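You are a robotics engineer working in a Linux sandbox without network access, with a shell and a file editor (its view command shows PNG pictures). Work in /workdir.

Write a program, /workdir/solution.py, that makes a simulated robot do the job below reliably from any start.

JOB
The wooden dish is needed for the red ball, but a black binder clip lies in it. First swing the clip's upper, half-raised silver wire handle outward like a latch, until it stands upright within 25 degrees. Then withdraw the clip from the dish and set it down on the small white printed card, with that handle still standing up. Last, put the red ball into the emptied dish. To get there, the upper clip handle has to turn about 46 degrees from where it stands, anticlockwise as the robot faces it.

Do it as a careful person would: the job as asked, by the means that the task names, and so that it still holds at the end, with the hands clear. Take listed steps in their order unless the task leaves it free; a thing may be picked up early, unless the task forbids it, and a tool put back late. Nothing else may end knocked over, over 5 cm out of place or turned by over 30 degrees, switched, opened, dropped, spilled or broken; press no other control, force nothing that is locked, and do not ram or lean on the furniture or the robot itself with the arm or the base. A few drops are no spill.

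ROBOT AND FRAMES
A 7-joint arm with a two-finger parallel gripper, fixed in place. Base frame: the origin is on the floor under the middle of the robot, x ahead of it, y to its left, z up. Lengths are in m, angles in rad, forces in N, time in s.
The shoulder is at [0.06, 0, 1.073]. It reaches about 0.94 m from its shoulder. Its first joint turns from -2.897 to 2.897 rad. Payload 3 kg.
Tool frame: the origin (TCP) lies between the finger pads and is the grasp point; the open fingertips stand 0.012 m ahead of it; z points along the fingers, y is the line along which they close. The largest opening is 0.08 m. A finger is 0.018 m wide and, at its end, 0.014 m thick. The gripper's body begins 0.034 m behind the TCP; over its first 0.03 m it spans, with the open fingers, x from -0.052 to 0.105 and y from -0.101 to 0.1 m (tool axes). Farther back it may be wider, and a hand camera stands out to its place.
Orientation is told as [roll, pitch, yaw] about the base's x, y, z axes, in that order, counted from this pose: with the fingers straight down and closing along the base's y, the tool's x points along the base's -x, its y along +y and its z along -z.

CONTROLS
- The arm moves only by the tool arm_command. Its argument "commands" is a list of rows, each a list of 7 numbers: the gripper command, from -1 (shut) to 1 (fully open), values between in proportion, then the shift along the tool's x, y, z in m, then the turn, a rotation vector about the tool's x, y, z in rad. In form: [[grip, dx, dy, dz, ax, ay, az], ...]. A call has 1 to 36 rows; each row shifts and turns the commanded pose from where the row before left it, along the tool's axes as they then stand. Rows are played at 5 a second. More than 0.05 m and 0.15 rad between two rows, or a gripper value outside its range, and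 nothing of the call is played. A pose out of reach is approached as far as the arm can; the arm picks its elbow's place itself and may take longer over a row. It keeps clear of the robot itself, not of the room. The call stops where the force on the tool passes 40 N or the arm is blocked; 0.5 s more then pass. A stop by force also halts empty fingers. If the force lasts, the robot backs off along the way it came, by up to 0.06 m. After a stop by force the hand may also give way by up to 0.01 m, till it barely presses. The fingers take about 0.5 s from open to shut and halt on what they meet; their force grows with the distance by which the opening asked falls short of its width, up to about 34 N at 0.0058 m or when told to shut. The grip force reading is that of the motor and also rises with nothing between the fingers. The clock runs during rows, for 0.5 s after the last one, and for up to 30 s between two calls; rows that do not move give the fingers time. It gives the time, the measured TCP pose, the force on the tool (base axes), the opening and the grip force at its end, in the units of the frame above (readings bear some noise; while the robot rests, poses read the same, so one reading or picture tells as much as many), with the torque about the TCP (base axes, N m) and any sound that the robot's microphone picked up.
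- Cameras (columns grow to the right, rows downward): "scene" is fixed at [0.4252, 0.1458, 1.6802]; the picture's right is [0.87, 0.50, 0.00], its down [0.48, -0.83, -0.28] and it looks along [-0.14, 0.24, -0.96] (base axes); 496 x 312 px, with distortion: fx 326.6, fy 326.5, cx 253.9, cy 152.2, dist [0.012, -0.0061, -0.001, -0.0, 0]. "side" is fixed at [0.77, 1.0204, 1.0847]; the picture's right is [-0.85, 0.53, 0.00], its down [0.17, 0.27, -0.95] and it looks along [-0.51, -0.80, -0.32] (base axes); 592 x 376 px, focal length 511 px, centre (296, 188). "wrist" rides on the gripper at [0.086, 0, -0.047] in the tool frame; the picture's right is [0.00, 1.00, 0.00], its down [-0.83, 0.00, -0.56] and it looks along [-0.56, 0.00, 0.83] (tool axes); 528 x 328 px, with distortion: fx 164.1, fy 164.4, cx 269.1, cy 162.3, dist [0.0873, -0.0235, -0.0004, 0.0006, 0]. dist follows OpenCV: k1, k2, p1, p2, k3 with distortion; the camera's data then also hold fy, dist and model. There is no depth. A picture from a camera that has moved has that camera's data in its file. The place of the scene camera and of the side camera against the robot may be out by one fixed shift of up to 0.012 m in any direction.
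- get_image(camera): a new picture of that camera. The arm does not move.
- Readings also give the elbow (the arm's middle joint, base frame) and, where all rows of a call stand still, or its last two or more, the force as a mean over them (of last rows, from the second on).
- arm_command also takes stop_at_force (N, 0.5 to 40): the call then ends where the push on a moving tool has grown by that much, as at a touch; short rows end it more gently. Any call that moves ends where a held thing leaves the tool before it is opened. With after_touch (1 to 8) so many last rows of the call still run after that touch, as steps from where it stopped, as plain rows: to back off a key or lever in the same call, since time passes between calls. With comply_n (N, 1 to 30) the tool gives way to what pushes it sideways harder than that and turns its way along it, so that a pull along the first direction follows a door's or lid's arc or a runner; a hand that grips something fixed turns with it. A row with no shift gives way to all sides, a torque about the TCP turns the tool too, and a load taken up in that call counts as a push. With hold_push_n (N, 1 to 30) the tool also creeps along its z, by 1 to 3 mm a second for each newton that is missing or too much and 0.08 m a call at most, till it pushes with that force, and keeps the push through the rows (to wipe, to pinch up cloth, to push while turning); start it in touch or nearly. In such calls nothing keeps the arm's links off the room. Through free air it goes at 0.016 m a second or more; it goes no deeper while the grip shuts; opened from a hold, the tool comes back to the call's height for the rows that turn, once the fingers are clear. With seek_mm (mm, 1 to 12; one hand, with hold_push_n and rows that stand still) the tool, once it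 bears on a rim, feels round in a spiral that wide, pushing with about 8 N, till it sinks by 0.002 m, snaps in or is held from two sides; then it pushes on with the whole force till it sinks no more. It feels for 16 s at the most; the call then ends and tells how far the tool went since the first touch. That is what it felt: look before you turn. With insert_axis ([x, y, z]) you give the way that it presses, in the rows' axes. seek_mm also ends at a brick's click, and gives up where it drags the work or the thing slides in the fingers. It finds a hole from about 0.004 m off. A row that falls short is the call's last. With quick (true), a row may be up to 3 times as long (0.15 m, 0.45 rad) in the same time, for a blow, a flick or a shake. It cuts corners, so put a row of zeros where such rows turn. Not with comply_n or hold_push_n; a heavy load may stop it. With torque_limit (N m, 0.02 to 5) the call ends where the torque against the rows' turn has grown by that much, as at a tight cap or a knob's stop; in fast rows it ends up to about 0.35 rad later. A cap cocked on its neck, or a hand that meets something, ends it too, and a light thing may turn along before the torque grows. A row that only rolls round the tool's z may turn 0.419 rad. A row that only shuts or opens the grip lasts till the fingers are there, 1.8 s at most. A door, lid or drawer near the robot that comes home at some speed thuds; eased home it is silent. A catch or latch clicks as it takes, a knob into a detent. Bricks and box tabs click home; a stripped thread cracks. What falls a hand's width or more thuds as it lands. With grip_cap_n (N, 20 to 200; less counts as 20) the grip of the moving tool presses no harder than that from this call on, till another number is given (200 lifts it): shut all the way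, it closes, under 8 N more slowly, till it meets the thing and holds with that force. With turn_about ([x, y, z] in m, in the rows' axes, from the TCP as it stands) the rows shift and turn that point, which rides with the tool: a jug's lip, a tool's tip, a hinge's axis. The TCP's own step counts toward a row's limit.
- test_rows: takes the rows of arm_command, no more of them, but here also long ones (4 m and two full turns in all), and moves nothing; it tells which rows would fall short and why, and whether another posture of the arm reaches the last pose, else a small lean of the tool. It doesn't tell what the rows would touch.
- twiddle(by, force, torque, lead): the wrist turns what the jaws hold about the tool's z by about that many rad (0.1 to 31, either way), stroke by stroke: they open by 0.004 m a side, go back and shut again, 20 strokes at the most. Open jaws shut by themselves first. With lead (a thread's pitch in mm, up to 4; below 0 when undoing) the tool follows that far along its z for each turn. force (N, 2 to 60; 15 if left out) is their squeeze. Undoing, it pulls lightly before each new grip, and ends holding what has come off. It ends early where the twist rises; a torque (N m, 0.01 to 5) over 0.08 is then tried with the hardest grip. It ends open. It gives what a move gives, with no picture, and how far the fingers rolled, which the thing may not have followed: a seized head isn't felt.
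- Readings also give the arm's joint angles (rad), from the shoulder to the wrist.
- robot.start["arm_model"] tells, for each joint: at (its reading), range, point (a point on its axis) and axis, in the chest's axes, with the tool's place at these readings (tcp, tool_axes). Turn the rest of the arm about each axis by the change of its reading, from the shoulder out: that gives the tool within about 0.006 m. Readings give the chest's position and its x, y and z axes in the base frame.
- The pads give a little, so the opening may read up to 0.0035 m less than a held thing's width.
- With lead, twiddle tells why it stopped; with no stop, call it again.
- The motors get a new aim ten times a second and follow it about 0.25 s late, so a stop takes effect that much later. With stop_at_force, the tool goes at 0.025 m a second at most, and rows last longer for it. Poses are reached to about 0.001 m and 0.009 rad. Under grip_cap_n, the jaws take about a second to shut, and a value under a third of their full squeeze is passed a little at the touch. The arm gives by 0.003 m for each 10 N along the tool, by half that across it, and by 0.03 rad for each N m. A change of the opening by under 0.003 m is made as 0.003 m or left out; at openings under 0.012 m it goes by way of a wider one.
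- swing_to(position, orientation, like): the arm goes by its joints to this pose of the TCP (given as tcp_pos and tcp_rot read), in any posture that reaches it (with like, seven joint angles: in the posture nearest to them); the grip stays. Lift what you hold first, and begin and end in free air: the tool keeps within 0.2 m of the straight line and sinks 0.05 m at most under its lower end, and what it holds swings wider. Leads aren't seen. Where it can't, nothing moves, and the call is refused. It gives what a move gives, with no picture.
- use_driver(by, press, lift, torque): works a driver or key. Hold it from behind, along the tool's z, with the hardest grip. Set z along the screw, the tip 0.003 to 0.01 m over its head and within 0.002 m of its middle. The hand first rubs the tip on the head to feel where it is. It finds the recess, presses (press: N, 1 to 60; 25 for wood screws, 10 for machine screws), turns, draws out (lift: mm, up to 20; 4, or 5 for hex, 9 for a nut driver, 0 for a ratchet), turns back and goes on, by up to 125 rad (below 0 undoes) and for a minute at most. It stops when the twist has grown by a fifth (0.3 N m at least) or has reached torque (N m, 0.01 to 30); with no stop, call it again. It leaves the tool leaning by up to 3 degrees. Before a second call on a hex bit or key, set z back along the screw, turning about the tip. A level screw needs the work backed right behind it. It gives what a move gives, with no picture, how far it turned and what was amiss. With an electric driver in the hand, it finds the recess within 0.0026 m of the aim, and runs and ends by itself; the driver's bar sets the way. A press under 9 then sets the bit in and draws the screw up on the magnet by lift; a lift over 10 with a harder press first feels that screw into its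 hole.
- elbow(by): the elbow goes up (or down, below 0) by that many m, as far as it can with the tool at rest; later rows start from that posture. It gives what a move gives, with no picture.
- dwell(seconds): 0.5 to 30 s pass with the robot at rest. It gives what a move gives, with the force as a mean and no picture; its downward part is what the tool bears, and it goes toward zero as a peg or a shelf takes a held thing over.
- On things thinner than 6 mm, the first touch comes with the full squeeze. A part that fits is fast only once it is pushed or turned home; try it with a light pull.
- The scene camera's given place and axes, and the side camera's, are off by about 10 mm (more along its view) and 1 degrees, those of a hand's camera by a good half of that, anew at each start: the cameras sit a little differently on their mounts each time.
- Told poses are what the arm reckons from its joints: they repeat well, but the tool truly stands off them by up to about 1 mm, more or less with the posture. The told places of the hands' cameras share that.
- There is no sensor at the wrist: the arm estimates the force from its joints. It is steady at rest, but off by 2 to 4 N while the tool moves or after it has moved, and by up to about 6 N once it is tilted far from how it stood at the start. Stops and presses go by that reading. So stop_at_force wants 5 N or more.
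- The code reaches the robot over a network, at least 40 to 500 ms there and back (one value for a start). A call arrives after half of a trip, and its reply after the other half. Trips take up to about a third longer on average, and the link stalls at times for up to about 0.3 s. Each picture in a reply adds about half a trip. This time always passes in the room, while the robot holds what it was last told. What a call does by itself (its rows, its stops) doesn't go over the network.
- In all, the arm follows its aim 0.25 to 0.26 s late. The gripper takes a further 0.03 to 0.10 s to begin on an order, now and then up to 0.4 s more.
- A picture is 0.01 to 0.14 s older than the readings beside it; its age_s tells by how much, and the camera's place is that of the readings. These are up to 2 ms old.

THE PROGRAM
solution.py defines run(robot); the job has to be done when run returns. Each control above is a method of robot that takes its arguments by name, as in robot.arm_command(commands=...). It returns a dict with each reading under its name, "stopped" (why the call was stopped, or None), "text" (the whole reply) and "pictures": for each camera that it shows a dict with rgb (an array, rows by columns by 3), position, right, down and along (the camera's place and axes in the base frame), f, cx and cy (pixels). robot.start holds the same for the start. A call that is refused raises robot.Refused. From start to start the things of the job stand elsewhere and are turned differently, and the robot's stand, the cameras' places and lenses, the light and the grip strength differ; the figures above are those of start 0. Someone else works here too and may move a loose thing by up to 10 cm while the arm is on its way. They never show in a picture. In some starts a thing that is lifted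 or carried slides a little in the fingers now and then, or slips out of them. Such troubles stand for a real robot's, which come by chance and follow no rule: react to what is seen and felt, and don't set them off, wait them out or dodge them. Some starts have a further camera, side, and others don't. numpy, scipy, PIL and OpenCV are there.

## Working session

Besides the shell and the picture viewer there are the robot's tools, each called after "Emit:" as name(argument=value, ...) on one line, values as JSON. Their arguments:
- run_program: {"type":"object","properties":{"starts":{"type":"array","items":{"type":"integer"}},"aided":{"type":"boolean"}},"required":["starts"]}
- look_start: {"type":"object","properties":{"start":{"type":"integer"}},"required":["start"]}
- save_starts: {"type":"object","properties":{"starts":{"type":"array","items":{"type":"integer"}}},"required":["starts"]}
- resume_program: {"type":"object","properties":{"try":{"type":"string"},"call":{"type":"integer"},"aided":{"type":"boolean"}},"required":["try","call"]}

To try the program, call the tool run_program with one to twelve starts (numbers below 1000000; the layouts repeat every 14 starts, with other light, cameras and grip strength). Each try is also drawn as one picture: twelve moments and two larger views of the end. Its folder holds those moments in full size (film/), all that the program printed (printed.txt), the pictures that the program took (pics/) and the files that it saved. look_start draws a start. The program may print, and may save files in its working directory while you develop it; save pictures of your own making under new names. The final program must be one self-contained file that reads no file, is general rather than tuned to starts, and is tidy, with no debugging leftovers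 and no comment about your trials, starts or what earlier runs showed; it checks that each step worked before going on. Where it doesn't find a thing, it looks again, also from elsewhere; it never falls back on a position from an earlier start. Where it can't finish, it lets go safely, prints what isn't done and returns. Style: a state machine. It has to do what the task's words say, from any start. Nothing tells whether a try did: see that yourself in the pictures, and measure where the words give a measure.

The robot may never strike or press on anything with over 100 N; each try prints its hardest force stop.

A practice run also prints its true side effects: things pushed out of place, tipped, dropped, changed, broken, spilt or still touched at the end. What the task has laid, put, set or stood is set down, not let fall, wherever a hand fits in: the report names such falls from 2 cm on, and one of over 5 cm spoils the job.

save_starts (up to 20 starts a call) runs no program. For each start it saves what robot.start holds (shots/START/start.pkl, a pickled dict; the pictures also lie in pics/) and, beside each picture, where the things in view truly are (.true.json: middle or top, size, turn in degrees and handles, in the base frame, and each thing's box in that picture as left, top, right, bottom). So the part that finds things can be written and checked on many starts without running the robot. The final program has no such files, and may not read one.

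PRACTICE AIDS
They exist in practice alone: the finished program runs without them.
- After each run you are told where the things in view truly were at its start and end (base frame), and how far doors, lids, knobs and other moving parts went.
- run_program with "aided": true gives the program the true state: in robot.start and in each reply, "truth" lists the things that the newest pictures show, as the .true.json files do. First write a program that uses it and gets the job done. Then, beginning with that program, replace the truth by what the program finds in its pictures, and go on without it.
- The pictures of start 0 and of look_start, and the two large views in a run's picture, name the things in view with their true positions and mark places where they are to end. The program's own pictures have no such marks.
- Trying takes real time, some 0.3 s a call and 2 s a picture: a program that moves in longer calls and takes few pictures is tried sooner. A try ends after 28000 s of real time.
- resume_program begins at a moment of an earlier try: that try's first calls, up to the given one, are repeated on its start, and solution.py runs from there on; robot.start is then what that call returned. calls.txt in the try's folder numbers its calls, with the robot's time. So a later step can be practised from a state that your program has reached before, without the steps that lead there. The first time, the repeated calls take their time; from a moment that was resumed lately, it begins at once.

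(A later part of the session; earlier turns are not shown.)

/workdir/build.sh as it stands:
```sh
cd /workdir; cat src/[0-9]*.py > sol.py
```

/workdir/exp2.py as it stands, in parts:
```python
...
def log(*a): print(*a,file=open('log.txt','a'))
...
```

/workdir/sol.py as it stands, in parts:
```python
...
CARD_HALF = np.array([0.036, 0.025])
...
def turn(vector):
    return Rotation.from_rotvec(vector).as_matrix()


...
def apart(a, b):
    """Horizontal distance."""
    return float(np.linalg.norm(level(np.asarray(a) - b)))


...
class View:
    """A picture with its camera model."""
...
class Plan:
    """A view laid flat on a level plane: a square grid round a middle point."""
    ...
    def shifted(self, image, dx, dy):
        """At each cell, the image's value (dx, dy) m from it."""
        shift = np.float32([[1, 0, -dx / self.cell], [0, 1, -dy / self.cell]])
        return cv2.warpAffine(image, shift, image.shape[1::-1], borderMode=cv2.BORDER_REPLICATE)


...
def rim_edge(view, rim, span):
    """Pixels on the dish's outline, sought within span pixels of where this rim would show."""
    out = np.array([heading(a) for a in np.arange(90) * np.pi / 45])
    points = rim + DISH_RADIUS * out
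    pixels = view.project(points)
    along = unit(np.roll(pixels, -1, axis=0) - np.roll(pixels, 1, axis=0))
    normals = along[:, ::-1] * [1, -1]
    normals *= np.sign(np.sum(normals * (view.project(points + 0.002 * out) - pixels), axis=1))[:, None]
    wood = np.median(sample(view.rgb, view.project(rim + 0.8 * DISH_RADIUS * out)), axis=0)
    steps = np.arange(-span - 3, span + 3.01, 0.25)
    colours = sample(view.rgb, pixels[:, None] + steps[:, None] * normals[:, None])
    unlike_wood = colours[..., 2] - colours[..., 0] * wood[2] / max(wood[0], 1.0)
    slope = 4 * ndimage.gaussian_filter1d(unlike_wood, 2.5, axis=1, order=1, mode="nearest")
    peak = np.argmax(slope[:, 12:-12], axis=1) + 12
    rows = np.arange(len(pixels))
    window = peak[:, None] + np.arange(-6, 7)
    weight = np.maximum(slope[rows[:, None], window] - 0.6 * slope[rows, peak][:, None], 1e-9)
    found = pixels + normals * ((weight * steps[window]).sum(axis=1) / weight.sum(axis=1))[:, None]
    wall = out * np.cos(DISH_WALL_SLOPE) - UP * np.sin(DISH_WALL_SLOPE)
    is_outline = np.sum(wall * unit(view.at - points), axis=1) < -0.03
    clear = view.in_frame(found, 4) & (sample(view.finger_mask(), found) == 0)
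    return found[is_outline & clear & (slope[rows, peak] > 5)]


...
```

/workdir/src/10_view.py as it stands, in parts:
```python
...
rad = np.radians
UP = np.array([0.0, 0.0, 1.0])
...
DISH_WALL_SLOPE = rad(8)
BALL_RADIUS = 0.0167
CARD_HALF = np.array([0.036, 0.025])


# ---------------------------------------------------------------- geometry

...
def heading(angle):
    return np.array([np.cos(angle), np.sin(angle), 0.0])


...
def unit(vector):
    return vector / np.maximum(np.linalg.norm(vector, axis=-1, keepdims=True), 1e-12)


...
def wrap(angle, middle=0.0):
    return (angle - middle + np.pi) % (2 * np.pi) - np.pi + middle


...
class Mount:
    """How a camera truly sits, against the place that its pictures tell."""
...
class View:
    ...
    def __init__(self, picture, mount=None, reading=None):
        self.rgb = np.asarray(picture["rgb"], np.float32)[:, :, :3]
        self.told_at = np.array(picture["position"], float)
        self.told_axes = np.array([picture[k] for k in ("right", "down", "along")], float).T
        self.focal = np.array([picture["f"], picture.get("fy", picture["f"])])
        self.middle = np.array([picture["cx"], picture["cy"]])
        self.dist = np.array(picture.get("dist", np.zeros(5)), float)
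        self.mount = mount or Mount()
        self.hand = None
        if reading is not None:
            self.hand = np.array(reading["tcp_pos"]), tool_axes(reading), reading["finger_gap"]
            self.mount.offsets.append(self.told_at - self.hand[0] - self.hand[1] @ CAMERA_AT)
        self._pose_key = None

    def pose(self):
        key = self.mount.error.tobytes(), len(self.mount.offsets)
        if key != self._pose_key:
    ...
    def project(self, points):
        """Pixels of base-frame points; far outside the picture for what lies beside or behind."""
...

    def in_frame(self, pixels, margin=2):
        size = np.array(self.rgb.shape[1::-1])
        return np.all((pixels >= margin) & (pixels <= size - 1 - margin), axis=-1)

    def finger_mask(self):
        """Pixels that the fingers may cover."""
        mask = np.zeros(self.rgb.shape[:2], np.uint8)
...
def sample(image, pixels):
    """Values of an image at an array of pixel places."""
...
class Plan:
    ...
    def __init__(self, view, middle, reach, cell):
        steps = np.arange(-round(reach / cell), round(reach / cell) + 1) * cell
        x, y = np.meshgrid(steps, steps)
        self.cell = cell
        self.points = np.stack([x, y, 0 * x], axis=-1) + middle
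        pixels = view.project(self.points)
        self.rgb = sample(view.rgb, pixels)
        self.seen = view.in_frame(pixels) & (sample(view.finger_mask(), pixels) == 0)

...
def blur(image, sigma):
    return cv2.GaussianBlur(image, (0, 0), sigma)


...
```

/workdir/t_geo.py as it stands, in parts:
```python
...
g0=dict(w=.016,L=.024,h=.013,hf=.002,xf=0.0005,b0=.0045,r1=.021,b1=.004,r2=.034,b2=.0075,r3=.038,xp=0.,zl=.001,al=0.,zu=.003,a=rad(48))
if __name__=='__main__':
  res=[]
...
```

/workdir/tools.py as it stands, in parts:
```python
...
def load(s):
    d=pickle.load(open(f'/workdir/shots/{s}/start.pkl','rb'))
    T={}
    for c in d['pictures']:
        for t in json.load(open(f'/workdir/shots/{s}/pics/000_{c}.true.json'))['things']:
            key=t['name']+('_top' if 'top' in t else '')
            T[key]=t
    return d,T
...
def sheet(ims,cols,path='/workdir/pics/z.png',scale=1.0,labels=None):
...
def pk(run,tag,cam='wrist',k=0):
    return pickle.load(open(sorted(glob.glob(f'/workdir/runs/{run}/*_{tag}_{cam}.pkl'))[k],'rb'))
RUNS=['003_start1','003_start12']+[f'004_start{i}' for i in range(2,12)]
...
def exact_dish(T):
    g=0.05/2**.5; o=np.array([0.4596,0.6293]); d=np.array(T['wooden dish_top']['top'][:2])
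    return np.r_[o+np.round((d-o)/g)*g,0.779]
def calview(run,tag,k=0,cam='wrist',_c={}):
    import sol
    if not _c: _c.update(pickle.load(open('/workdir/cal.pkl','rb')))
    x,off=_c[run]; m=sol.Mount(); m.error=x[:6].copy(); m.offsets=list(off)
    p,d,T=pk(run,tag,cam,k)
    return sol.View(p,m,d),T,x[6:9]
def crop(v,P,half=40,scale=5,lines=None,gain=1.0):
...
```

View /workdir/pics/z.png

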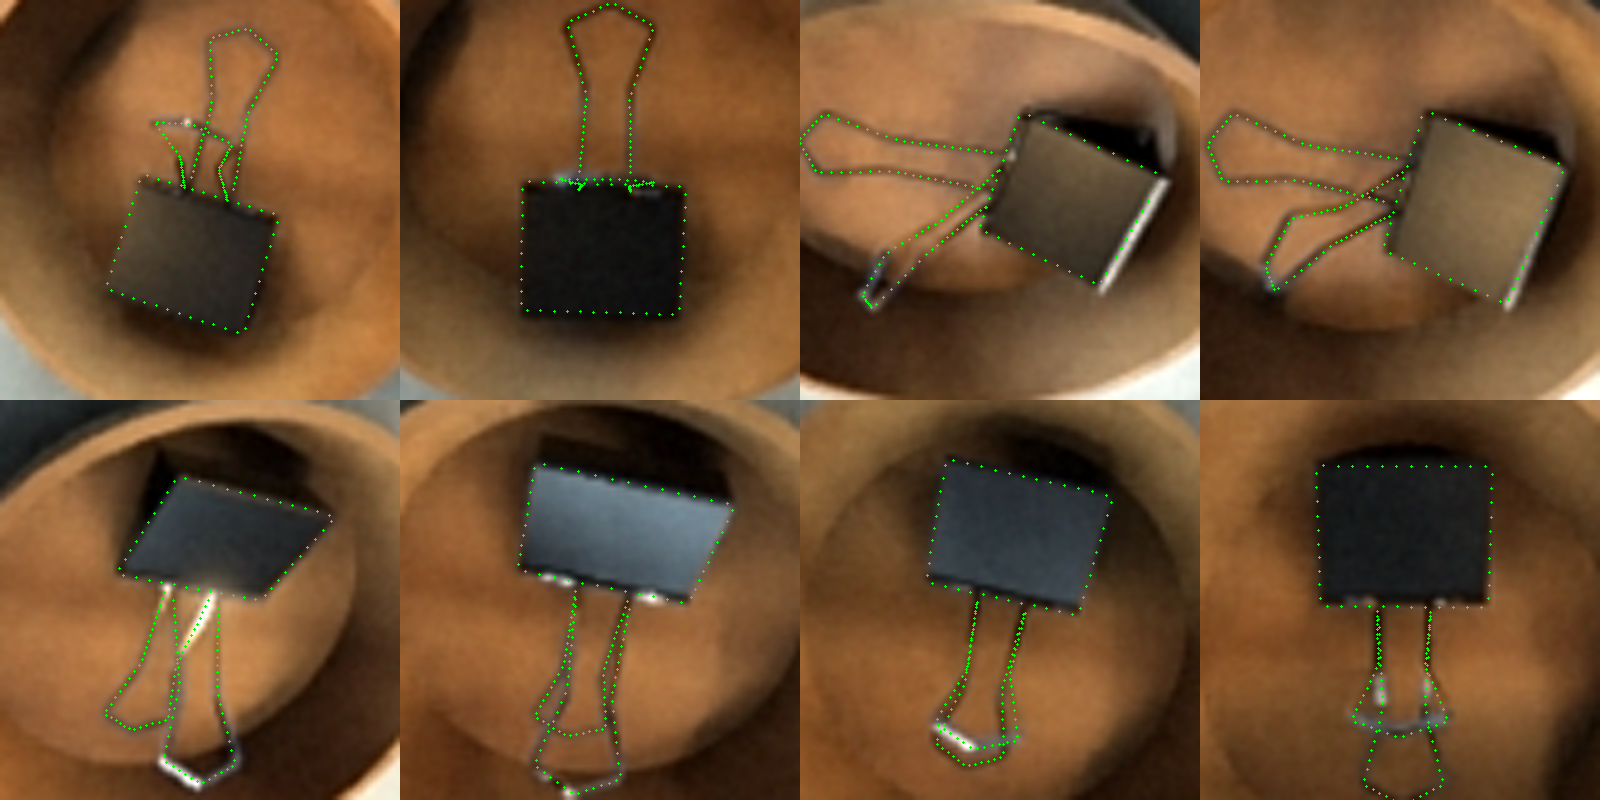

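```bash
cd /workdir
python3 - <<'E'
import re
s=open('/workdir/src/10_view.py').read()
s=s.replace('''        self.mount = mount or Mount()
        self.hand = None
''','''        self.smooth = blur(self.rgb, 0.6)
        self.mount = mount or Mount()
        self.hand = None
''')
s=s.replace('''        self._pose_key = None

''','''        self._pose_key = None
        self.covered = self._finger_mask()

''',1)
s=s.replace('''    def in_frame(self, pixels, margin=2):
        size = np.array(self.rgb.shape[1::-1])
        return np.all((pixels >= margin) & (pixels <= size - 1 - margin), axis=-1)

    def finger_mask(self):
''','''    def shows(self, pixels, margin=3):
        size = np.array(self.rgb.shape[1::-1])
        inside = np.all((pixels >= margin) & (pixels <= size - 1 - margin), axis=-1)
        return inside & (sample(self.covered, pixels) == 0)

    def _finger_mask(self):
''')
s=s.replace("self.seen = view.in_frame(pixels) & (sample(view.finger_mask(), pixels) == 0)","self.seen = view.shows(pixels)")
open('/workdir/src/10_view.py','w').write(s)
s=open('/workdir/src/20_dish.py').read()
s=s.replace("view.in_frame(found, 4) & (sample(view.finger_mask(), found) == 0)","view.shows(found)")
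open('/workdir/src/20_dish.py','w').write(s)
E
cat > src/30_clip.py <<'E'


# ---------------------------------------------------------------- the clip

class Clip:
    """The clip's hinge, the way its handles point, its body's tilt and the upper handle's elevation."""

    def __init__(self, values):
        self.values = np.array(values, float)
        self.hinge = self.values[:3]
        self.yaw, self.tilt, self.handle = self.values[3:]

    def on_handle(self, distance, angle=None):
        angle = self.handle if angle is None else angle
        return self.hinge + distance * (np.cos(angle) * heading(self.yaw) + np.sin(angle) * UP)


def strokes(lines):
    """Points along straight lines, each with its line's direction and facing."""
    rows = []
    for start, end, facing in lines:
        run = np.subtract(end, start)
        count = max(3, round(np.linalg.norm(run) / 0.0026))
        rows += [(start + run * (i + 0.5) / count, unit(run), facing) for i in range(count)]
    return np.array(rows, float).transpose(1, 0, 2)


def body_lines():
    front, back, low = 0.001, -CLIP_LENGTH, -HINGE_HEIGHT
    top, lip, half = CLIP_HEIGHT + low, 0.0012 + low, CLIP_HALF_WIDTH
    lines = [((front, -half, lip), (front, half, lip), UP), ((back, -half, top), (back, half, top), UP),
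             ((back, -half, low), (back, half, low), (-1, 0, -0.3))]
    for side in (-1, 1):
        lines += [((0, side * half, lip), (back, side * half, top), UP),
                  ((back / 3, side * half, low), (back, side * half, low), (0, side, -0.3)),
                  ((back, side * half, low), (back, side * half, top), (-0.7, 0.7 * side, -0.3))]
    return strokes(lines)


def wire_lines(height):
    return strokes([((a[0], side * a[1], height), (b[0], side * b[1], height), (0, 0, 0))
                    for side in (-1, 1) for a, b in zip(WIRE_BENDS, WIRE_BENDS[1:])])


CLIP_PARTS = {"body": body_lines(), "lower": wire_lines(0.001 - HINGE_HEIGHT), "upper": wire_lines(0.0)}


def line_support(view, points, directions, is_wire, step):
    """From 0 to 1: how clearly an edge, or a thin wire, runs through each point; and whether it is in sight."""
    pixels = view.project(points)
    across = step * unit(view.project(points + 0.001 * directions) - pixels)[..., ::-1] * [1, -1]
    left, right = sample(view.smooth, pixels - across), sample(view.smooth, pixels + across)
    contrast = np.linalg.norm(left - right, axis=-1) / 2
    if is_wire:
        ridge = np.linalg.norm(sample(view.smooth, pixels) - (left + right) / 2, axis=-1)
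        contrast = 2 * np.maximum(ridge - 0.8 * contrast, 0)
    return contrast / (contrast + 16), view.shows(pixels)


def clip_support(views, poses, part, slack=0.0, thinning=1):
    """For each row of poses, the mean support that the views give to one part of the clip."""
    pitch = -poses[:, 5] if part == "upper" else poses[:, 4]
    axes = Rotation.from_euler("ZY", np.c_[poses[:, 3], pitch]).as_matrix()
    points, directions, facings = (rows[::thinning] @ axes.transpose(0, 2, 1) for rows in CLIP_PARTS[part])
    points = points + poses[:, None, :3]
    total, count = 0.0, 1e-3
    for view in views:
        support, shown = line_support(view, points, directions, part != "body", (1.2 if part == "body" else 1.7) + slack)
        facing = np.sum(facings * (view.at - points), axis=-1) >= 0
        total = total + np.sum(np.where(shown, support, 0.1) * facing, axis=1)
        count = count + np.sum(facing, axis=1)
    return total / count


def climb(merit, start, spread, rounds=9, tries=80):
    """The values near start with the highest merit, by a random search that narrows: (values, merit)."""
    random = np.random.default_rng(0)
    values = np.array(start, float)
    spread = np.diag(spread) if np.ndim(spread) == 1 else np.array(spread)
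    for size in np.geomspace(1.0, 0.08, rounds):
        steps = size * random.normal(size=(tries, len(spread))) * (random.random((tries, len(spread))) < 0.6)
        trials = np.vstack([values, values + steps @ spread])
        merits = merit(trials)
        values = trials[np.argmax(merits)]
    return values, float(np.max(merits))


def refine_clip(views, clip, spread):
    """Fit the whole clip near a guess: (clip, the support of each part)."""
    def merit(poses):
        return sum(clip_support(views, poses, part) for part in CLIP_PARTS)
    values = climb(merit, clip.values, spread)[0]
    return Clip(values), {part: float(clip_support(views, values[None], part)[0]) for part in CLIP_PARTS}


def with_best_handle(views, values):
    poses = np.tile(values, (70, 1))
    poses[:, 5] = rad(np.linspace(14, 152, 70))
    return Clip(poses[np.argmax(clip_support(views, poses, "upper"))])


def find_clip(views, middle, reach):
    """The clip lying on the level of middle with its body within reach of it: (clip, the support of each part)."""
    steps = np.arange(-reach, reach + 1e-6, 0.003)
    poses = np.array([[*(middle + [x, y, HINGE_HEIGHT] + CLIP_LENGTH / 2 * heading(yaw)), yaw, 0, 0]
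                      for x in steps for y in steps if np.hypot(x, y) <= reach
                      for yaw in rad(np.arange(-180, 180, 12))])
    rough = np.concatenate([clip_support(views, chunk, "body", slack=1.5, thinning=4)
                            for chunk in np.array_split(poses, len(poses) // 4000 + 1)])

    def merit(trials):
        return 2 * clip_support(views, trials, "body", 0.4, 2) + clip_support(views, trials, "lower", 0.4, 2)
    fits = []
    for _ in range(6):
        guess = poses[np.argmax(rough)]
        fits.append(climb(merit, guess, [0.002, 0.002, 0.001, 0.1, 0, 0], rounds=6))
        alike = (np.linalg.norm(poses[:, :2] - guess[:2], axis=1) < 0.006) & (abs(wrap(poses[:, 3] - guess[3])) < 0.4)
        rough[alike] = -1
    values = max(fits, key=lambda fit: fit[1])[0]
    return refine_clip(views, with_best_handle(views, values), [0.0007, 0.0007, 0.0007, 0.03, 0, 0.04])
E
python3 - <<'E'
s=open('/workdir/src/10_view.py').read()
s=s.replace("BALL_RADIUS =","""CLIP_HALF_WIDTH = 0.0161
CLIP_LENGTH = 0.024
CLIP_HEIGHT = 0.0133
HINGE_HEIGHT = 0.003
WIRE_BENDS = ((0.002, 0.0049), (0.0195, 0.004), (0.0346, 0.0075), (0.0384, 0.0))  # from the hinge, half width
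BALL_RADIUS =""",1)
open('/workdir/src/10_view.py','w').write(s)
E
sh build.sh; cat > t_clip.py <<'E'
from tools import *
from sol import *
import time
def show(c,O): return np.r_[1000*(c.hinge-O),np.degrees(c.values[3:])]
for run in RUNS:
    V=[]
    for tag in ['dish1','dish3','dish5','dish7']:
        v,T,D=calview(run,tag); V.append(v)
    O=exact_dish(T)-0.0085*heading(rad(-45)); O[2]=.757
    t=time.time(); c,s=find_clip(V,D-UP*0.0235,0.028)
    print(run[4:],show(c,O),np.array(list(s.values())),'%.1fs'%(time.time()-t))
E
python3 t_clip.py
```

```text
start1 [ -0.04  -0.03   0.4  -45.08   0.    50.81] [0.57 0.69 0.51] 0.6s
start12 [  0.05  -0.35   0.23 -44.58   0.    51.05] [0.57 0.55 0.39] 0.6s
start2 [ -0.51  -0.22  -0.48 -45.16   0.    50.93] [0.5  0.58 0.53] 0.6s
start3 [ -0.21  -0.01   0.19 -45.     0.    50.96] [0.56 0.64 0.51] 0.6s
start4 [ -0.23  -0.21  -0.24 -45.07   0.    50.95] [0.46 0.48 0.34] 0.6s
start5 [  0.24  -0.41  -0.14 -45.41   0.    51.18] [0.57 0.65 0.46] 0.6s
start6 [ -0.18  -0.17  -0.41 -44.27   0.    51.02] [0.55 0.63 0.42] 0.6s
start7 [ -0.78   0.24   0.13 -44.66   0.    51.07] [0.52 0.68 0.51] 0.6s
start8 [  0.18  -0.29  -0.19 -45.09   0.    50.93] [0.57 0.68 0.53] 0.6s
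start9 [ -0.96   0.09  -0.71 -43.87   0.    51.42] [0.56 0.57 0.34] 0.6s
start10 [ -0.54   0.29  -1.38 -44.68   0.    50.54] [0.52 0.64 0.39] 0.6s
start11 [  0.7   -0.38   0.07 -44.81   0.    50.98] [0.55 0.67 0.5 ] 0.6s
```

```bash
cd /workdir && cat > t_clip2.py <<'E'
from tools import *
from sol import *
import time
def tclip(T):
    h=T['upper clip handle']; b=T['binder clip']
    return Clip([*h['pivot'],rad(b['yaw']+90),0,rad(h['now']+6.5)])
def show(c,t): return np.r_[1000*(c.hinge-t.hinge),np.degrees(wrap(c.values[3:]-t.values[3:]))]
np.set_printoptions(precision=1)
for tags in (['pre'],['at'],['chk0'],['chk1'],['pre2'],['placed0'],['placed1']):
  print(tags); R=[];S=[]
  for run in RUNS:
    V=[]
    for tag in tags:
        v,T,D=calview(run,tag); V.append(v)
    t=tclip(T)
    mid=t.hinge-0.012*heading(t.yaw)-0.003*UP+[0.004,-0.003,0]
    c,s=find_clip(V,mid,0.012)
    R.append(show(c,t)); S.append(list(s.values()))
  R=np.array(R);S=np.array(S)
  print('  mean',R.mean(0),'sd',R.std(0),'max',abs(R).max(0),'support min',(100*S.min(0)).round(),'max',(100*S.max(0)).round())
for tags,key in ((['ball0'],'ball'),(['card0'],'card'),(['card0','card1'],'card'),(['done'],'dish'),(['overcard'],'dish')):
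  S=[]
  for run in RUNS:
    V=[]
    for tag in tags:
        v,T,D=calview(run,tag); V.append(v)
    mid=np.array({'ball':T['red ball']['centre'],'card':T['white card']['centre'],'dish':D}[key]); mid[2]=.754 if key=='dish' else .75
    c,s=find_clip(V,mid,0.028); S.append(list(s.values()))
  S=np.array(S); print('null',tags,(100*S.max(0)).round(),'sum',S.sum(1).max().round(2))
E
python3 t_clip2.py
```

```text
['pre']
  mean [-0.5  0.1 -0.7  0.3  0.   1.9] sd [0.6 0.4 0.9 0.4 0.  1.4] max [1.3 0.8 1.7 1.3 0.  6.1] support min [39. 49. 45.] max [57. 69. 68.]
['at']
  mean [-0.4  0.2 -0.2 -0.3  0.  23.4] sd [ 0.7  0.6  1.2  2.3  0.  23.4] max [ 1.5  1.2  2.   5.4  0.  55.1] support min [25. 34. 31.] max [47. 50. 76.]
['chk0']
  mean [-3.8  3.6 -0.4 -0.5  0.   0.2] sd [ 7.6  7.6  1.3 72.9  0.  15.1] max [ 21.7  21.3   3.6 179.8   0.   36. ] support min [49.  4. 36.] max [68. 61. 76.]
['chk1']
  mean [-0.5 -0.1 -0.4  0.2  0.  -2.8] sd [0.5 0.3 0.7 0.5 0.  7.4] max [ 1.4  0.6  1.9  1.   0.  19.3] support min [52. 57. 27.] max [63. 78. 61.]
['pre2']
  mean [ -5.2   5.1  -0.3 -14.9   0.   -6.2] sd [ 9.2  9.1  1.  88.4  0.  14.3] max [ 21.8  21.2   2.4 179.8   0.   35.1] support min [53.  3. 40.] max [61. 61. 76.]
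['placed0']
  mean [ 0.1 -0.  -0.5  0.6  0.  18.8] sd [ 0.7  0.4  0.7  0.6  0.  14.7] max [ 1.2  0.7  1.7  1.7  0.  33.8] support min [58. 53. 67.] max [75. 71. 88.]
['placed1']
  mean [-0.7  0.6 -0.2  0.4  0.  -2.4] sd [ 0.5  0.5  0.8  1.   0.  17.7] max [ 2.   1.6  2.1  3.   0.  60.3] support min [59. 60. 26.] max [77. 83. 70.]
null ['ball0'] [63. 21. 26.] sum 1.06
null ['card0'] [53. 24. 78.] sum 1.48
null ['card0', 'card1'] [55. 24. 54.] sum 1.23
null ['done'] [52. 11. 39.] sum 0.94
null ['overcard'] [54. 25. 80.] sum 1.46
```

```bash
cd /workdir && cat > t.py <<'E'
from tools import *
from sol import *
ims=[]
for s in range(14):
    d,T=load(s); v=View(d['pictures']['scene']); C=np.array(T['white card']['centre']); D=np.array(T['wooden dish_top']['top'])
    print(s,C,T['white card']['yaw'],T['white card']['size'],(C-D)[:2].round(3),'side' in d['pictures'])
    ims.append(np.clip(Plan(v,C,0.1,0.001).rgb,0,255).astype(np.uint8)[::-1])
for run in RUNS[:10]:
    v,T,D=calview(run,'card0'); C=np.array(T['white card']['centre'])
    ims.append(np.clip(Plan(v,C,0.1,0.001).rgb,0,255).astype(np.uint8)[::-1])
sheet(ims,8)
a=cv2.imread('pics/z.png'); b=np.hstack([load(s)[0]['pictures']['scene']['rgb'][:,:,::-1] for s in (1,4,9)]); b=cv2.resize(b,(a.shape[1],int(b.shape[0]*a.shape[1]/b.shape[1])))
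cv2.imwrite('pics/z.png',np.vstack([a,b]))
E
python3 t.py
```

```text
0 [0.24 0.41 0.75] -149.0 [0.05, 0.072, 0.0] [-0.22 -0.22] True
1 [0.54 0.56 0.75] -52.0 [0.05, 0.072, 0.0] [ 0.05 -0.11] True
2 [0.18 0.29 0.75] -100.0 [0.05, 0.072, 0.0] [-0.25 -0.3 ] True
3 [0.34 0.52 0.75] 168.0 [0.05, 0.072, 0.0] [-0.15 -0.15] True
4 [0.26 0.52 0.75] -28.0 [0.05, 0.072, 0.0] [-0.16 -0.07] True
5 [0.21 0.62 0.75] -3.0 [0.05, 0.072, 0.0] [-0.18 -0.08] True
6 [0.27 0.66 0.75] -81.0 [0.05, 0.072, 0.0] [-0.12 -0.04] True
7 [0.16 0.35 0.75] 70.0 [0.05, 0.072, 0.0] [-0.3  -0.28] True
8 [0.17 0.5  0.75] -28.0 [0.05, 0.072, 0.0] [-0.26 -0.16] True
9 [0.22 0.69 0.75] 174.0 [0.05, 0.072, 0.0] [-0.17 -0.01] True
10 [0.12 0.47 0.75] 49.0 [0.05, 0.072, 0.0] [-0.34 -0.23] True
11 [0.18 0.57 0.75] -86.0 [0.05, 0.072, 0.0] [-0.24 -0.1 ] True
12 [0.05 0.42 0.75] 87.0 [0.05, 0.072, 0.0] [-0.34 -0.21] True
13 [0.24 0.45 0.75] 70.0 [0.05, 0.072, 0.0] [-0.15 -0.25] True
```

View /workdir/pics/z.png

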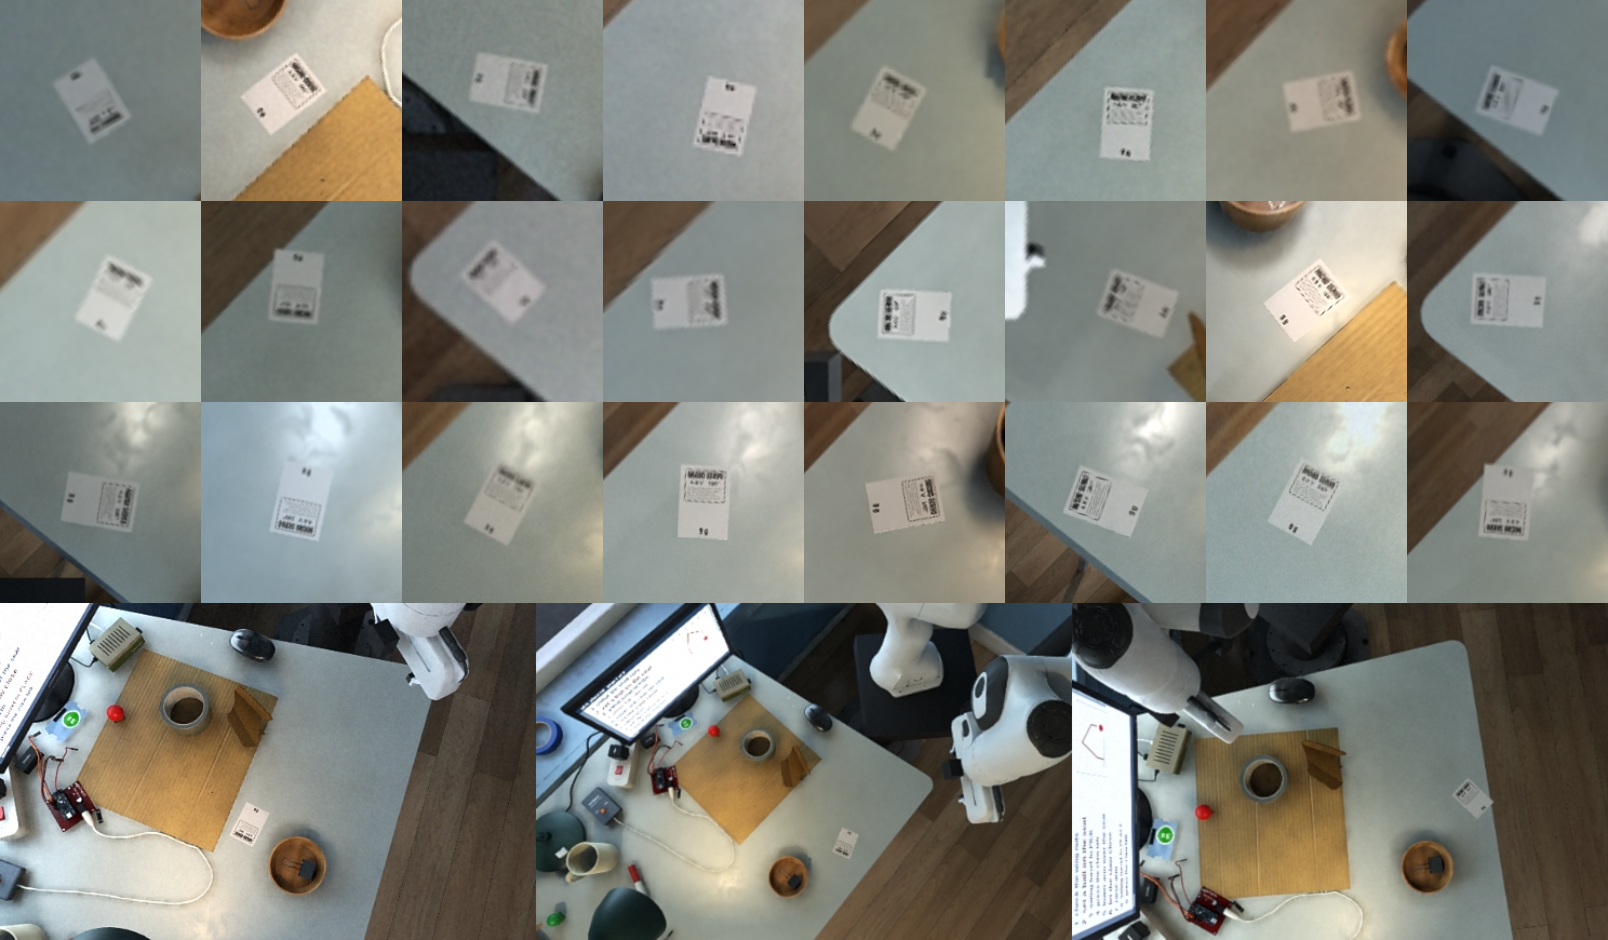

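```bash
cd /workdir && cat > src/40_card.py <<'E'


# ---------------------------------------------------------------- the card

def card_outline(spacing):
    """Points round a card that lies along x, each with its edge's direction and its outward normal."""
    corners = [(x * CARD_HALF[0], y * CARD_HALF[1], 0) for x, y in ((1, -1), (1, 1), (-1, 1), (-1, -1), (1, -1))]
    return strokes([(a, b, np.cross(unit(np.subtract(b, a)), UP)) for a, b in zip(corners, corners[1:])], spacing)


def paleness(rgb):
    """Higher on white paper than on a grey top, and low on anything coloured."""
    logs = np.log(rgb + 8)
    return logs[..., 0] - logs[..., 1] + 0.3 * logs[..., 1] - np.maximum(np.ptp(logs, axis=-1) - 0.3, 0)


def spot_cards(view, middle, reach, count=3):
    """The best pale rectangles of the card's size with dark print on them: a list of (score, place, yaw)."""
    plan = Plan(view, middle, reach, 0.003)
    paper = cv2.morphologyEx(blur(plan.rgb, 0.5), cv2.MORPH_CLOSE, np.ones((5, 5), np.uint8))
    ink = 1 - (blur(plan.rgb, 0.5).sum(axis=-1) + 1) / (paper.sum(axis=-1) + 1)
    pale, seen = paleness(paper), plan.seen.astype(np.float32)
    printed = np.clip(blur(ink, 5) / 0.04, 0, 1)
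    points, _, normals = card_outline(0.012)
    yaws = rad(np.arange(0, 180, 10))
    scores = np.zeros((len(yaws),) + ink.shape, np.float32)
    for score, yaw in zip(scores, yaws):
        for point, normal in zip(points @ turn(yaw * UP).T, normals @ turn(yaw * UP).T):
            inner, outer, beyond = ((point + step * normal)[:2] for step in (-0.0045, 0.0045, 0.011))
            rise = plan.shifted(pale, *inner) - np.maximum(plan.shifted(pale, *outer), plan.shifted(pale, *beyond))
            bare = np.clip(1.2 - plan.shifted(ink, *outer) / 0.1, 0, 1)
            score += np.clip(rise / 0.04, -0.5, 1) * bare * plan.shifted(seen, *outer) / len(points)
    scores *= printed
    found = []
    for _ in range(count):
        best = np.unravel_index(np.argmax(scores), scores.shape)
        found.append((float(scores[best]), plan.points[best[1:]], yaws[best[0]]))
        scores[:, np.linalg.norm(plan.points - plan.points[best[1:]], axis=-1) < 0.05] = 0
    return found
E
python3 - <<'E'
s=open('/workdir/src/30_clip.py').read()
s=s.replace("def strokes(lines):","def strokes(lines, spacing=0.0026):").replace("np.linalg.norm(run) / 0.0026","np.linalg.norm(run) / spacing")
open('/workdir/src/30_clip.py','w').write(s)
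E
sh build.sh; cat > t_card.py <<'E'
from tools import *
from sol import *
import time
def rep(tag,v,T,mid,reach):
    C=np.array(T['white card']['centre']); t=time.time(); F=spot_cards(v,mid,reach)
    good=[f for f in F if apart(f[1],C)<0.04]; bad=[f for f in F if apart(f[1],C)>=0.04]
    g=good[0] if good else (0,C*np.nan,0)
    print(tag,'good %.2f'%g[0],(1000*(g[1]-C))[:2].round(),'yaw %.0f'%(np.degrees(wrap(2*(g[2]-rad(T['white card']['yaw']+90)))/2)),'bad %.2f'%bad[0][0],(bad[0][1]-mid)[:2],'%.1fs'%(time.time()-t))
if __name__=='__main__':
  for s in range(14):
    d,T=load(s); v=View(d['pictures']['scene']); D=np.array(T['wooden dish_top']['top']); D[2]=.75
    rep(s,v,T,D,0.55)
  for run in RUNS:
    for tag in ('card0','card1','overcard'):
      v,T,D=calview(run,tag); rep(run[4:]+tag,v,T,np.array(T['white card']['centre']),0.16)
E
python3 t_card.py
```

```text
0 good 0.98 [-8. -5.] yaw -1 bad 0.77 [ 0.45 -0.3 ] 1.8s
1 good 1.00 [-16.   8.] yaw 2 bad 0.62 [ 0.35 -0.34] 1.6s
2 good 0.99 [10. 19.] yaw 0 bad 0.81 [ 0.49 -0.32] 1.8s
3 good 1.00 [ 18. -18.] yaw 2 bad 0.62 [-0.27 -0.45] 1.8s
4 good 0.99 [-15.  -3.] yaw -2 bad 0.87 [ 0.44 -0.33] 1.7s
5 good 0.99 [ 22. -22.] yaw -7 bad 0.58 [ 0.39 -0.38] 1.7s
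6 good 0.95 [21. -0.] yaw 1 bad 0.66 [0.48 0.21] 1.4s
7 good 1.00 [ 4. -1.] yaw 0 bad 0.65 [-0.43 -0.37] 1.4s
8 good 0.90 [13.  8.] yaw -2 bad 0.60 [-0.15 -0.47] 1.7s
9 good 1.00 [-5. 11.] yaw -4 bad 0.58 [-0.    0.04] 1.8s
10 good 0.90 [-4. 24.] yaw 1 bad 0.89 [ 0.47 -0.32] 1.2s
11 good 1.00 [-13.   2.] yaw -4 bad 0.68 [ 0.45 -0.32] 1.7s
12 good 0.99 [  6. -15.] yaw 3 bad 0.59 [ 0.38 -0.35] 0.9s
13 good 1.00 [28. -3.] yaw 0 bad 0.52 [ 0.06 -0.38] 1.1s
start1card0 good 0.50 [21.  3.] yaw -78 bad 0.47 [-0.01  0.12] 0.1s
start1card1 good 0.39 [3. 3.] yaw 2 bad 0.43 [-0.05  0.13] 0.1s
start1overcard good 0.55 [3. 3.] yaw 2 bad 0.67 [-0.05 -0.13] 0.1s
start12card0 good 0.86 [-3.  3.] yaw 3 bad 0.36 [-0.16 -0.01] 0.1s
start12card1 good 0.94 [-3.  3.] yaw 3 bad 0.33 [-0.01 -0.08] 0.1s
start12overcard good 0.63 [-12.   6.] yaw -87 bad 0.71 [-0.03  0.09] 0.1s
start2card0 good 0.81 [3. 0.] yaw 0 bad 0.49 [0.14 0.04] 0.1s
start2card1 good 0.98 [ 3. -3.] yaw 0 bad 0.50 [0.09 0.09] 0.1s
start2overcard good 0.71 [-6.  0.] yaw 0 bad 0.51 [ 0.04 -0.08] 0.1s
start3card0 good 0.75 [-3. -3.] yaw 2 bad 0.48 [ 0.14 -0.1 ] 0.1s
start3card1 good 0.93 [ 0. -3.] yaw 2 bad 0.38 [ 0.07 -0.16] 0.1s
start3overcard good 0.80 [-3. -3.] yaw 2 bad 0.28 [ 0.06 -0.05] 0.1s
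start4card0 good 0.55 [ 9. 21.] yaw 8 bad 0.33 [0.16 0.11] 0.1s
start4card1 good 0.86 [3. 3.] yaw -2 bad 0.27 [0.14 0.15] 0.1s
start4overcard good 0.73 [0. 3.] yaw -2 bad 0.36 [0.04 0.03] 0.1s
start5card0 good 0.77 [3. 3.] yaw 3 bad 0.28 [-0.16  0.06] 0.1s
start5card1 good 0.87 [3. 3.] yaw 3 bad 0.23 [0.05 0.16] 0.1s
start5overcard good 0.72 [0. 3.] yaw -7 bad 0.37 [-0.03  0.12] 0.1s
start6card0 good 0.78 [3. 3.] yaw 1 bad 0.34 [0.13 0.11] 0.1s
start6card1 good 0.89 [3. 3.] yaw 1 bad 0.35 [0.15 0.04] 0.1s
start6overcard good 0.72 [-3.  3.] yaw 1 bad 0.38 [-0.04  0.12] 0.1s
start7card0 good 0.83 [-3.  3.] yaw 0 bad 0.60 [-0.04 -0.06] 0.1s
start7card1 good 1.00 [0. 3.] yaw 0 bad 0.43 [ 0.1  -0.14] 0.1s
start7overcard good 0.76 [-3.  3.] yaw 0 bad 0.45 [ 0.06 -0.08] 0.1s
start8card0 good 0.64 [0. 6.] yaw -2 bad 0.35 [-0.1   0.14] 0.1s
start8card1 good 0.95 [0. 3.] yaw -2 bad 0.30 [-0.06  0.16] 0.1s
start8overcard good 0.77 [0. 3.] yaw -2 bad 0.39 [0.01 0.15] 0.1s
start9card0 good 0.73 [-3. -3.] yaw -4 bad 0.33 [0.05 0.07] 0.1s
start9card1 good 0.93 [ 0. -3.] yaw -4 bad 0.56 [-0.03  0.05] 0.1s
start9overcard good 0.75 [-3. -3.] yaw -4 bad 0.45 [0.05 0.02] 0.1s
start10card0 good 0.94 [0. 3.] yaw 1 bad 0.43 [0.11 0.1 ] 0.1s
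start10card1 good 0.98 [-3.  0.] yaw 1 bad 0.47 [-0.06 -0.07] 0.1s
start10overcard good 0.68 [-3. -3.] yaw 1 bad 0.53 [-0.07 -0.11] 0.1s
start11card0 good 0.74 [3. 0.] yaw 6 bad 0.31 [-0.12  0.09] 0.1s
start11card1 good 0.86 [0. 0.] yaw 6 bad 0.74 [-0.05  0.06] 0.1s
start11overcard good 0.70 [-3.  0.] yaw -4 bad 0.47 [-0.02  0.08] 0.1s
```

```bash
cd /workdir && cat > t.py <<'E'
from tools import *
from sol import *
ims=[]
for run in RUNS:
    v,T,D=calview(run,'card1'); C=np.array(T['white card']['centre']); C[2]=.7503; yaw=rad(T['white card']['yaw']+90)
    x,y=np.meshgrid(np.arange(-50,50,.25)/1000,np.arange(-37.5,37.5,.25)/1000)
    P=C+np.stack([x,-y,0*x],-1)@turn(yaw*UP).T
    ims.append(np.clip(sample(v.rgb,v.project(P)),0,255))
m=np.mean(ims,0); 
for k in range(0,400,40): m[:6,k]=[255,0,0]
for k in range(30,300,40): m[k,:6]=[255,0,0]
sheet([i.astype(np.uint8) for i in ims[:7]+[m]],4)
g=m.sum(-1); ink=1-g/np.percentile(g[60:240,60:340],90)
print((100*cv2.resize(ink[50:250,56:344],(24,10),interpolation=cv2.INTER_AREA)).round().astype(int))
E
python3 t.py
```

```text
[[ 5  3  3  3  3  3  3  3  3  3  3  3  3  4  4  4  4  4  3  3  3  3  2  3]
 [ 3  0  0  0  0  0  0  0  0  0  0  4 14 11 11 11 10  7  6 10 31 28 14  2]
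 [ 3  0  0  0  0  0  0  0  0  0  0  4 11  9  9 10  8  9 21 13 55 48 16  2]
 [ 3  0  0  0  0  0  0  0  0  0  0  4 12  8 10  9  8  9 24 14 49 46 17  2]
 [ 4 17 29 11  0  0  0  0  0  0  0  4 11  9  9  9  8  5 18 11 50 44 15  2]
 [ 6 26 33  7  0  0  0  0  0  0  0  4 12  8 10  9  7  4  8  8 36 31 15  2]
 [ 4  7  8  2  0  0  0  0  0  0  0  4 11  7  9  8  6 11 32 15 50 46 17  2]
 [ 4  1  1  0  0  0  0  0  0  0  0  4 12  8  5  7  8  6 24 12 47 46 16  2]
 [ 5  1  1  0  0  0  0  0  0  0  0  3 12  5  3  3  5  2  3  8 32 30 15  2]
 [ 5  1  1  1  1  0  1  1  1  1  1  1  5  6  5  5  5  5  5  5  4  4  3  2]]
```

View /workdir/pics/z.png

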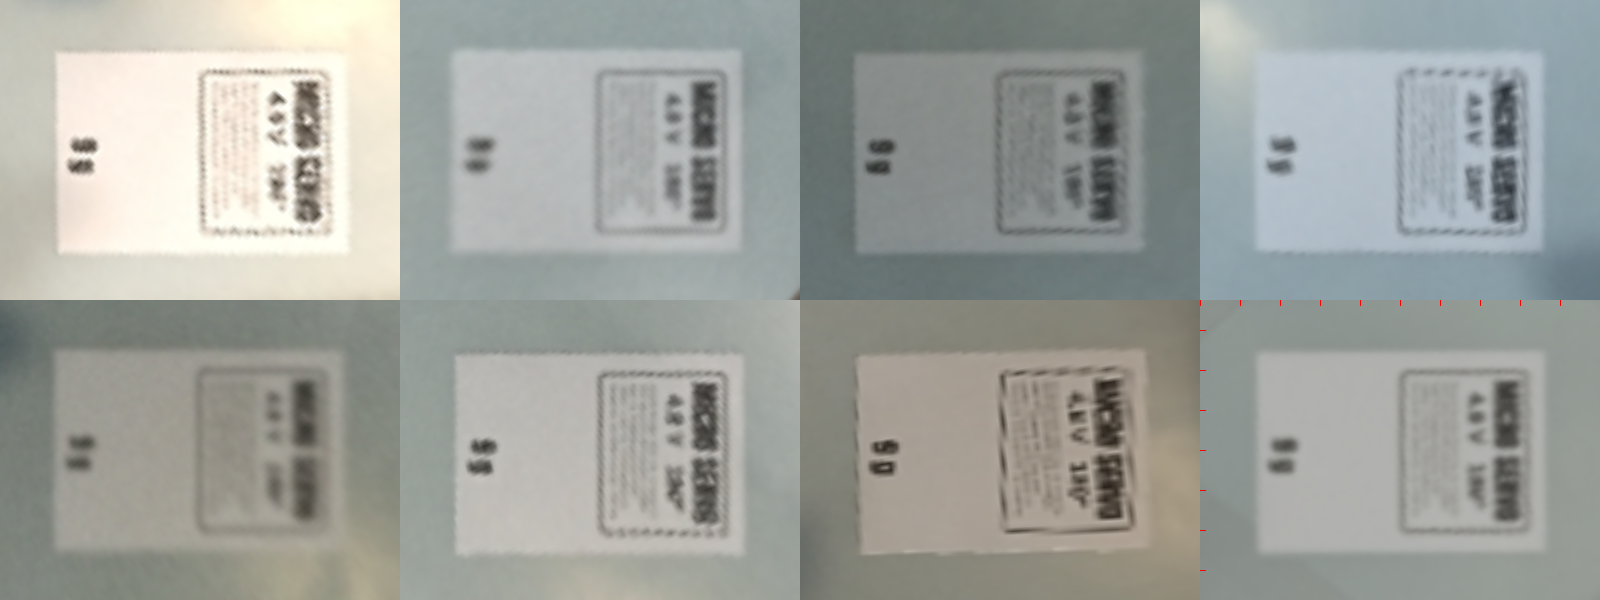

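```bash
cd /workdir && cat > src/40_card.py <<'E'


# ---------------------------------------------------------------- the card

class Card:
    def __init__(self, values):
        self.values = np.array(values, float)
        self.middle, self.yaw = self.values[:3], self.values[3]

    def margin(self, points):
        """How far inside the card's edges the outermost of these points lies."""
        local = (np.atleast_2d(points) - self.middle) @ turn(self.yaw * UP)
        return float(np.min(CARD_HALF - abs(local[:, :2])))


def card_pattern(cell, yaw=0.0):
    """A grid round the card's middle: its points, how bright the card is at each, and which of them count."""
    steps = np.arange(-round(0.048 / cell), round(0.048 / cell) + 1) * cell
    x, y = np.meshgrid(steps, steps)
    points = np.stack([x, y, 0 * x], axis=-1)
    along, across, _ = np.moveaxis(points @ turn(yaw * UP), -1, 0)

    def patch(start, end, half):
        inside = np.minimum(np.minimum(along - start, end - along), half - abs(across))
        return np.clip(0.5 + inside / 0.004, 0, 1)
    shade = 0.12 * patch(-CARD_HALF[0], CARD_HALF[0], CARD_HALF[1])
    for start, end, half, darkness in CARD_PRINT:
        shade -= darkness * patch(start, end, half)
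    counts = (abs(along) < CARD_HALF[0] + 0.004) & (abs(across) < CARD_HALF[1] + 0.004)
    return points, shade.astype(np.float32), counts.astype(np.float32)


def likeness(total, image, pattern, weight):
    """Weighted correlation of an image with a pattern; total(a, b) sums their product."""
    count = total(weight, np.ones_like(pattern)) + 1e-6
    image_sum, pattern_sum = total(weight * image, np.ones_like(pattern)), total(weight, pattern)
    both = total(weight * image, pattern) - image_sum * pattern_sum / count
    image_spread = total(weight * image ** 2, np.ones_like(pattern)) - image_sum ** 2 / count
    pattern_spread = total(weight, pattern ** 2) - pattern_sum ** 2 / count
    return both / np.sqrt((np.maximum(image_spread, 0) + 0.0004 * count) * (np.maximum(pattern_spread, 0) + 0.001 * count))


def spot_card(view, middle, reach):
    """The best match of the white printed card on the level of middle: (score, card)."""
    plan = Plan(view, middle, reach + 0.04, 0.003)
    logs = np.log(plan.rgb + 8)
    bright = logs.mean(axis=-1)
    bright -= ndimage.median_filter(bright[::3, ::3], 9).repeat(3, 0).repeat(3, 1)[:len(bright), :len(bright)]
    bright, seen = np.clip(bright, -0.8, 0.4), plan.seen.astype(np.float32)
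    white = np.clip(2.5 - blur(np.ptp(logs, axis=-1), 4) / 0.25, 0, 1) * np.clip(blur(seen, 6) / 0.7, 0, 1)
    best = (-1.0, None)
    for yaw in rad(np.arange(0, 360, 10)):
        _, shade, counts = card_pattern(plan.cell, yaw)
        score = white * likeness(lambda a, b: cv2.filter2D(a, -1, b * counts), bright, shade, seen)
        cell = np.unravel_index(np.argmax(score), score.shape)
        if score[cell] > best[0]:
            best = float(score[cell]), Card([*plan.points[cell], yaw])
    return best
E
python3 - <<'E'
s=open('/workdir/src/10_view.py').read()
s=s.replace("CARD_HALF = np.array([0.036, 0.025])\n","""CARD_HALF = np.array([0.036, 0.025])
CARD_PRINT = ((0.0, 0.032, 0.020, 0.10), (0.0235, 0.030, 0.018, 0.50),  # from, to, half width, darkness
              (0.017, 0.0205, 0.014, 0.15), (-0.033, -0.026, 0.0045, 0.45))
""",1)
open('/workdir/src/10_view.py','w').write(s)
E
sh build.sh; cat > t_card.py <<'E'
from tools import *
from sol import *
import time
def rep(tag,v,T,mid,reach):
    C=np.array(T['white card']['centre']); t=time.time(); s,c=spot_card(v,mid,reach); t=time.time()-t
    px=v.project(c.middle+np.array([0.02*heading(a) for a in range(7)])); cv2.fillConvexPoly(v.covered,cv2.convexHull(v.project(c.middle+np.array([0.045*heading(a) for a in np.arange(0,6.3,.5)])).astype(np.int32)),1)
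    s2,c2=spot_card(v,mid,reach)
    return '%s %.2f %s %.0f |%.2f %.1fs'%(tag,s,(1000*(c.middle-C))[:2].round(),np.degrees(wrap(c.yaw-rad(T['white card']['yaw']+90))),s2,t)
if __name__=='__main__':
  for s in range(14):
    d,T=load(s); v=View(d['pictures']['scene']); D=np.array(T['wooden dish_top']['top']); D[2]=.75
    print(rep(s,v,T,D,0.55),rep('side',View(d['pictures']['side']),T,D,0.55))
  for run in RUNS:
    o=[]
    for tag in ('card0','card1','overcard'):
      v,T,D=calview(run,tag); o.append(rep(tag,v,T,np.array(T['white card']['centre']),0.13))
    print(*o)
E
python3 t_card.py
```

```text
0 0.81 [-8.  1.] -1 |0.69 1.4s side 0.77 [10. 31.] -1 |0.66 1.4s
1 0.85 [-19.   8.] 2 |0.65 1.3s side 0.74 [-13.   8.] 2 |0.71 1.4s
2 0.80 [ 4. 16.] 0 |0.71 1.5s side 0.81 [-8.  7.] 0 |0.70 1.5s
3 0.81 [ 21. -15.] 2 |0.74 1.5s side 0.77 [18. 15.] 2 |0.68 1.7s
4 0.84 [-15.  -9.] -2 |0.64 1.5s side 0.70 [27. 18.] -2 |0.67 1.7s
5 0.73 [ 22. -25.] 3 |0.64 1.4s side 0.75 [13. 14.] 3 |0.68 1.6s
6 0.85 [15. -0.] 1 |0.70 1.4s side 0.77 [15.  3.] 1 |0.68 1.4s
7 0.81 [10. -1.] 0 |0.74 1.4s side 0.83 [-14.  -4.] 0 |0.66 1.4s
8 0.86 [13.  2.] -2 |0.75 1.4s side 0.80 [1. 2.] -2 |0.66 1.4s
9 0.75 [-5. 14.] 6 |0.65 1.3s side 0.69 [637. 200.] -154 |0.66 1.4s
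10 0.85 [ 2. 21.] 1 |0.72 1.5s side 0.77 [ 5. 15.] 1 |0.70 1.4s
11 0.78 [-16.   2.] -4 |0.69 1.4s side 0.68 [-1.  5.] 6 |0.67 1.4s
12 0.75 [  9. -15.] 3 |0.73 1.4s side 0.78 [12.  3.] 3 |0.64 1.3s
13 0.80 [34. -0.] 0 |0.74 1.3s side 0.79 [ 4. -0.] 0 |0.67 1.4s
card0 0.77 [0. 0.] 2 |0.64 0.2s card1 0.78 [0. 0.] 2 |0.62 0.2s overcard 0.65 [-75.  30.] 62 |0.60 0.2s
card0 0.76 [0. 0.] 3 |0.64 0.2s card1 0.77 [0. 0.] 3 |0.55 0.2s overcard 0.58 [ 147. -147.] 173 |0.55 0.2s
card0 0.79 [0. 0.] 0 |0.59 0.2s card1 0.78 [0. 0.] 0 |0.61 0.2s overcard 0.54 [0. 0.] 0 |0.54 0.2s
card0 0.68 [0. 0.] 2 |0.61 0.2s card1 0.76 [0. 0.] 2 |0.59 0.2s overcard 0.64 [  27. -162.] 92 |0.61 0.2s
card0 0.82 [0. 0.] -2 |0.72 0.2s card1 0.83 [0. 0.] -2 |0.60 0.2s overcard 0.68 [171. -78.] -152 |0.56 0.2s
card0 0.74 [0. 0.] 3 |0.68 0.2s card1 0.76 [0. 0.] 3 |0.62 0.2s overcard 0.67 [168. -42.] -177 |0.60 0.2s
card0 0.75 [0. 0.] 1 |0.60 0.2s card1 0.75 [0. 0.] 1 |0.65 0.2s overcard 0.62 [-60.  39.] 131 |0.57 0.2s
card0 0.68 [0. 0.] 0 |0.58 0.2s card1 0.77 [0. 0.] 0 |0.56 0.2s overcard 0.53 [-51.  18.] -180 |0.52 0.2s
card0 0.81 [0. 0.] -2 |0.58 0.2s card1 0.80 [0. 0.] -2 |0.63 0.2s overcard 0.60 [ -48. -153.] 148 |0.57 0.2s
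card0 0.67 [0. 0.] 6 |0.54 0.2s card1 0.71 [0. 0.] 6 |0.59 0.2s overcard 0.66 [165. -51.] -24 |0.65 0.2s
card0 0.80 [0. 0.] 1 |0.69 0.2s card1 0.81 [0. 0.] 1 |0.54 0.2s overcard 0.59 [ 114. -144.] 91 |0.57 0.2s
card0 0.70 [0. 0.] 6 |0.58 0.2s card1 0.66 [3. 0.] -4 |0.57 0.2s overcard 0.70 [-81. -30.] 146 |0.61 0.2s
```

```bash
cd /workdir && cat > t.py <<'E'
from tools import *
from sol import *
ims=[];lab=[]
for run in ['003_start1','004_start10','004_start9']:
  for tag in ['overcard','down','placed0']:
    p,d,T=pk(run,tag); ims.append(p['rgb']); lab.append(tag)
for tag in ['ball0','ball1','overdish']:
    p,d,T=pk(run,tag); ims.append(p['rgb']); lab.append(tag)
sheet(ims,3,labels=lab)
E
python3 t.py
```

```text
(no output)
```

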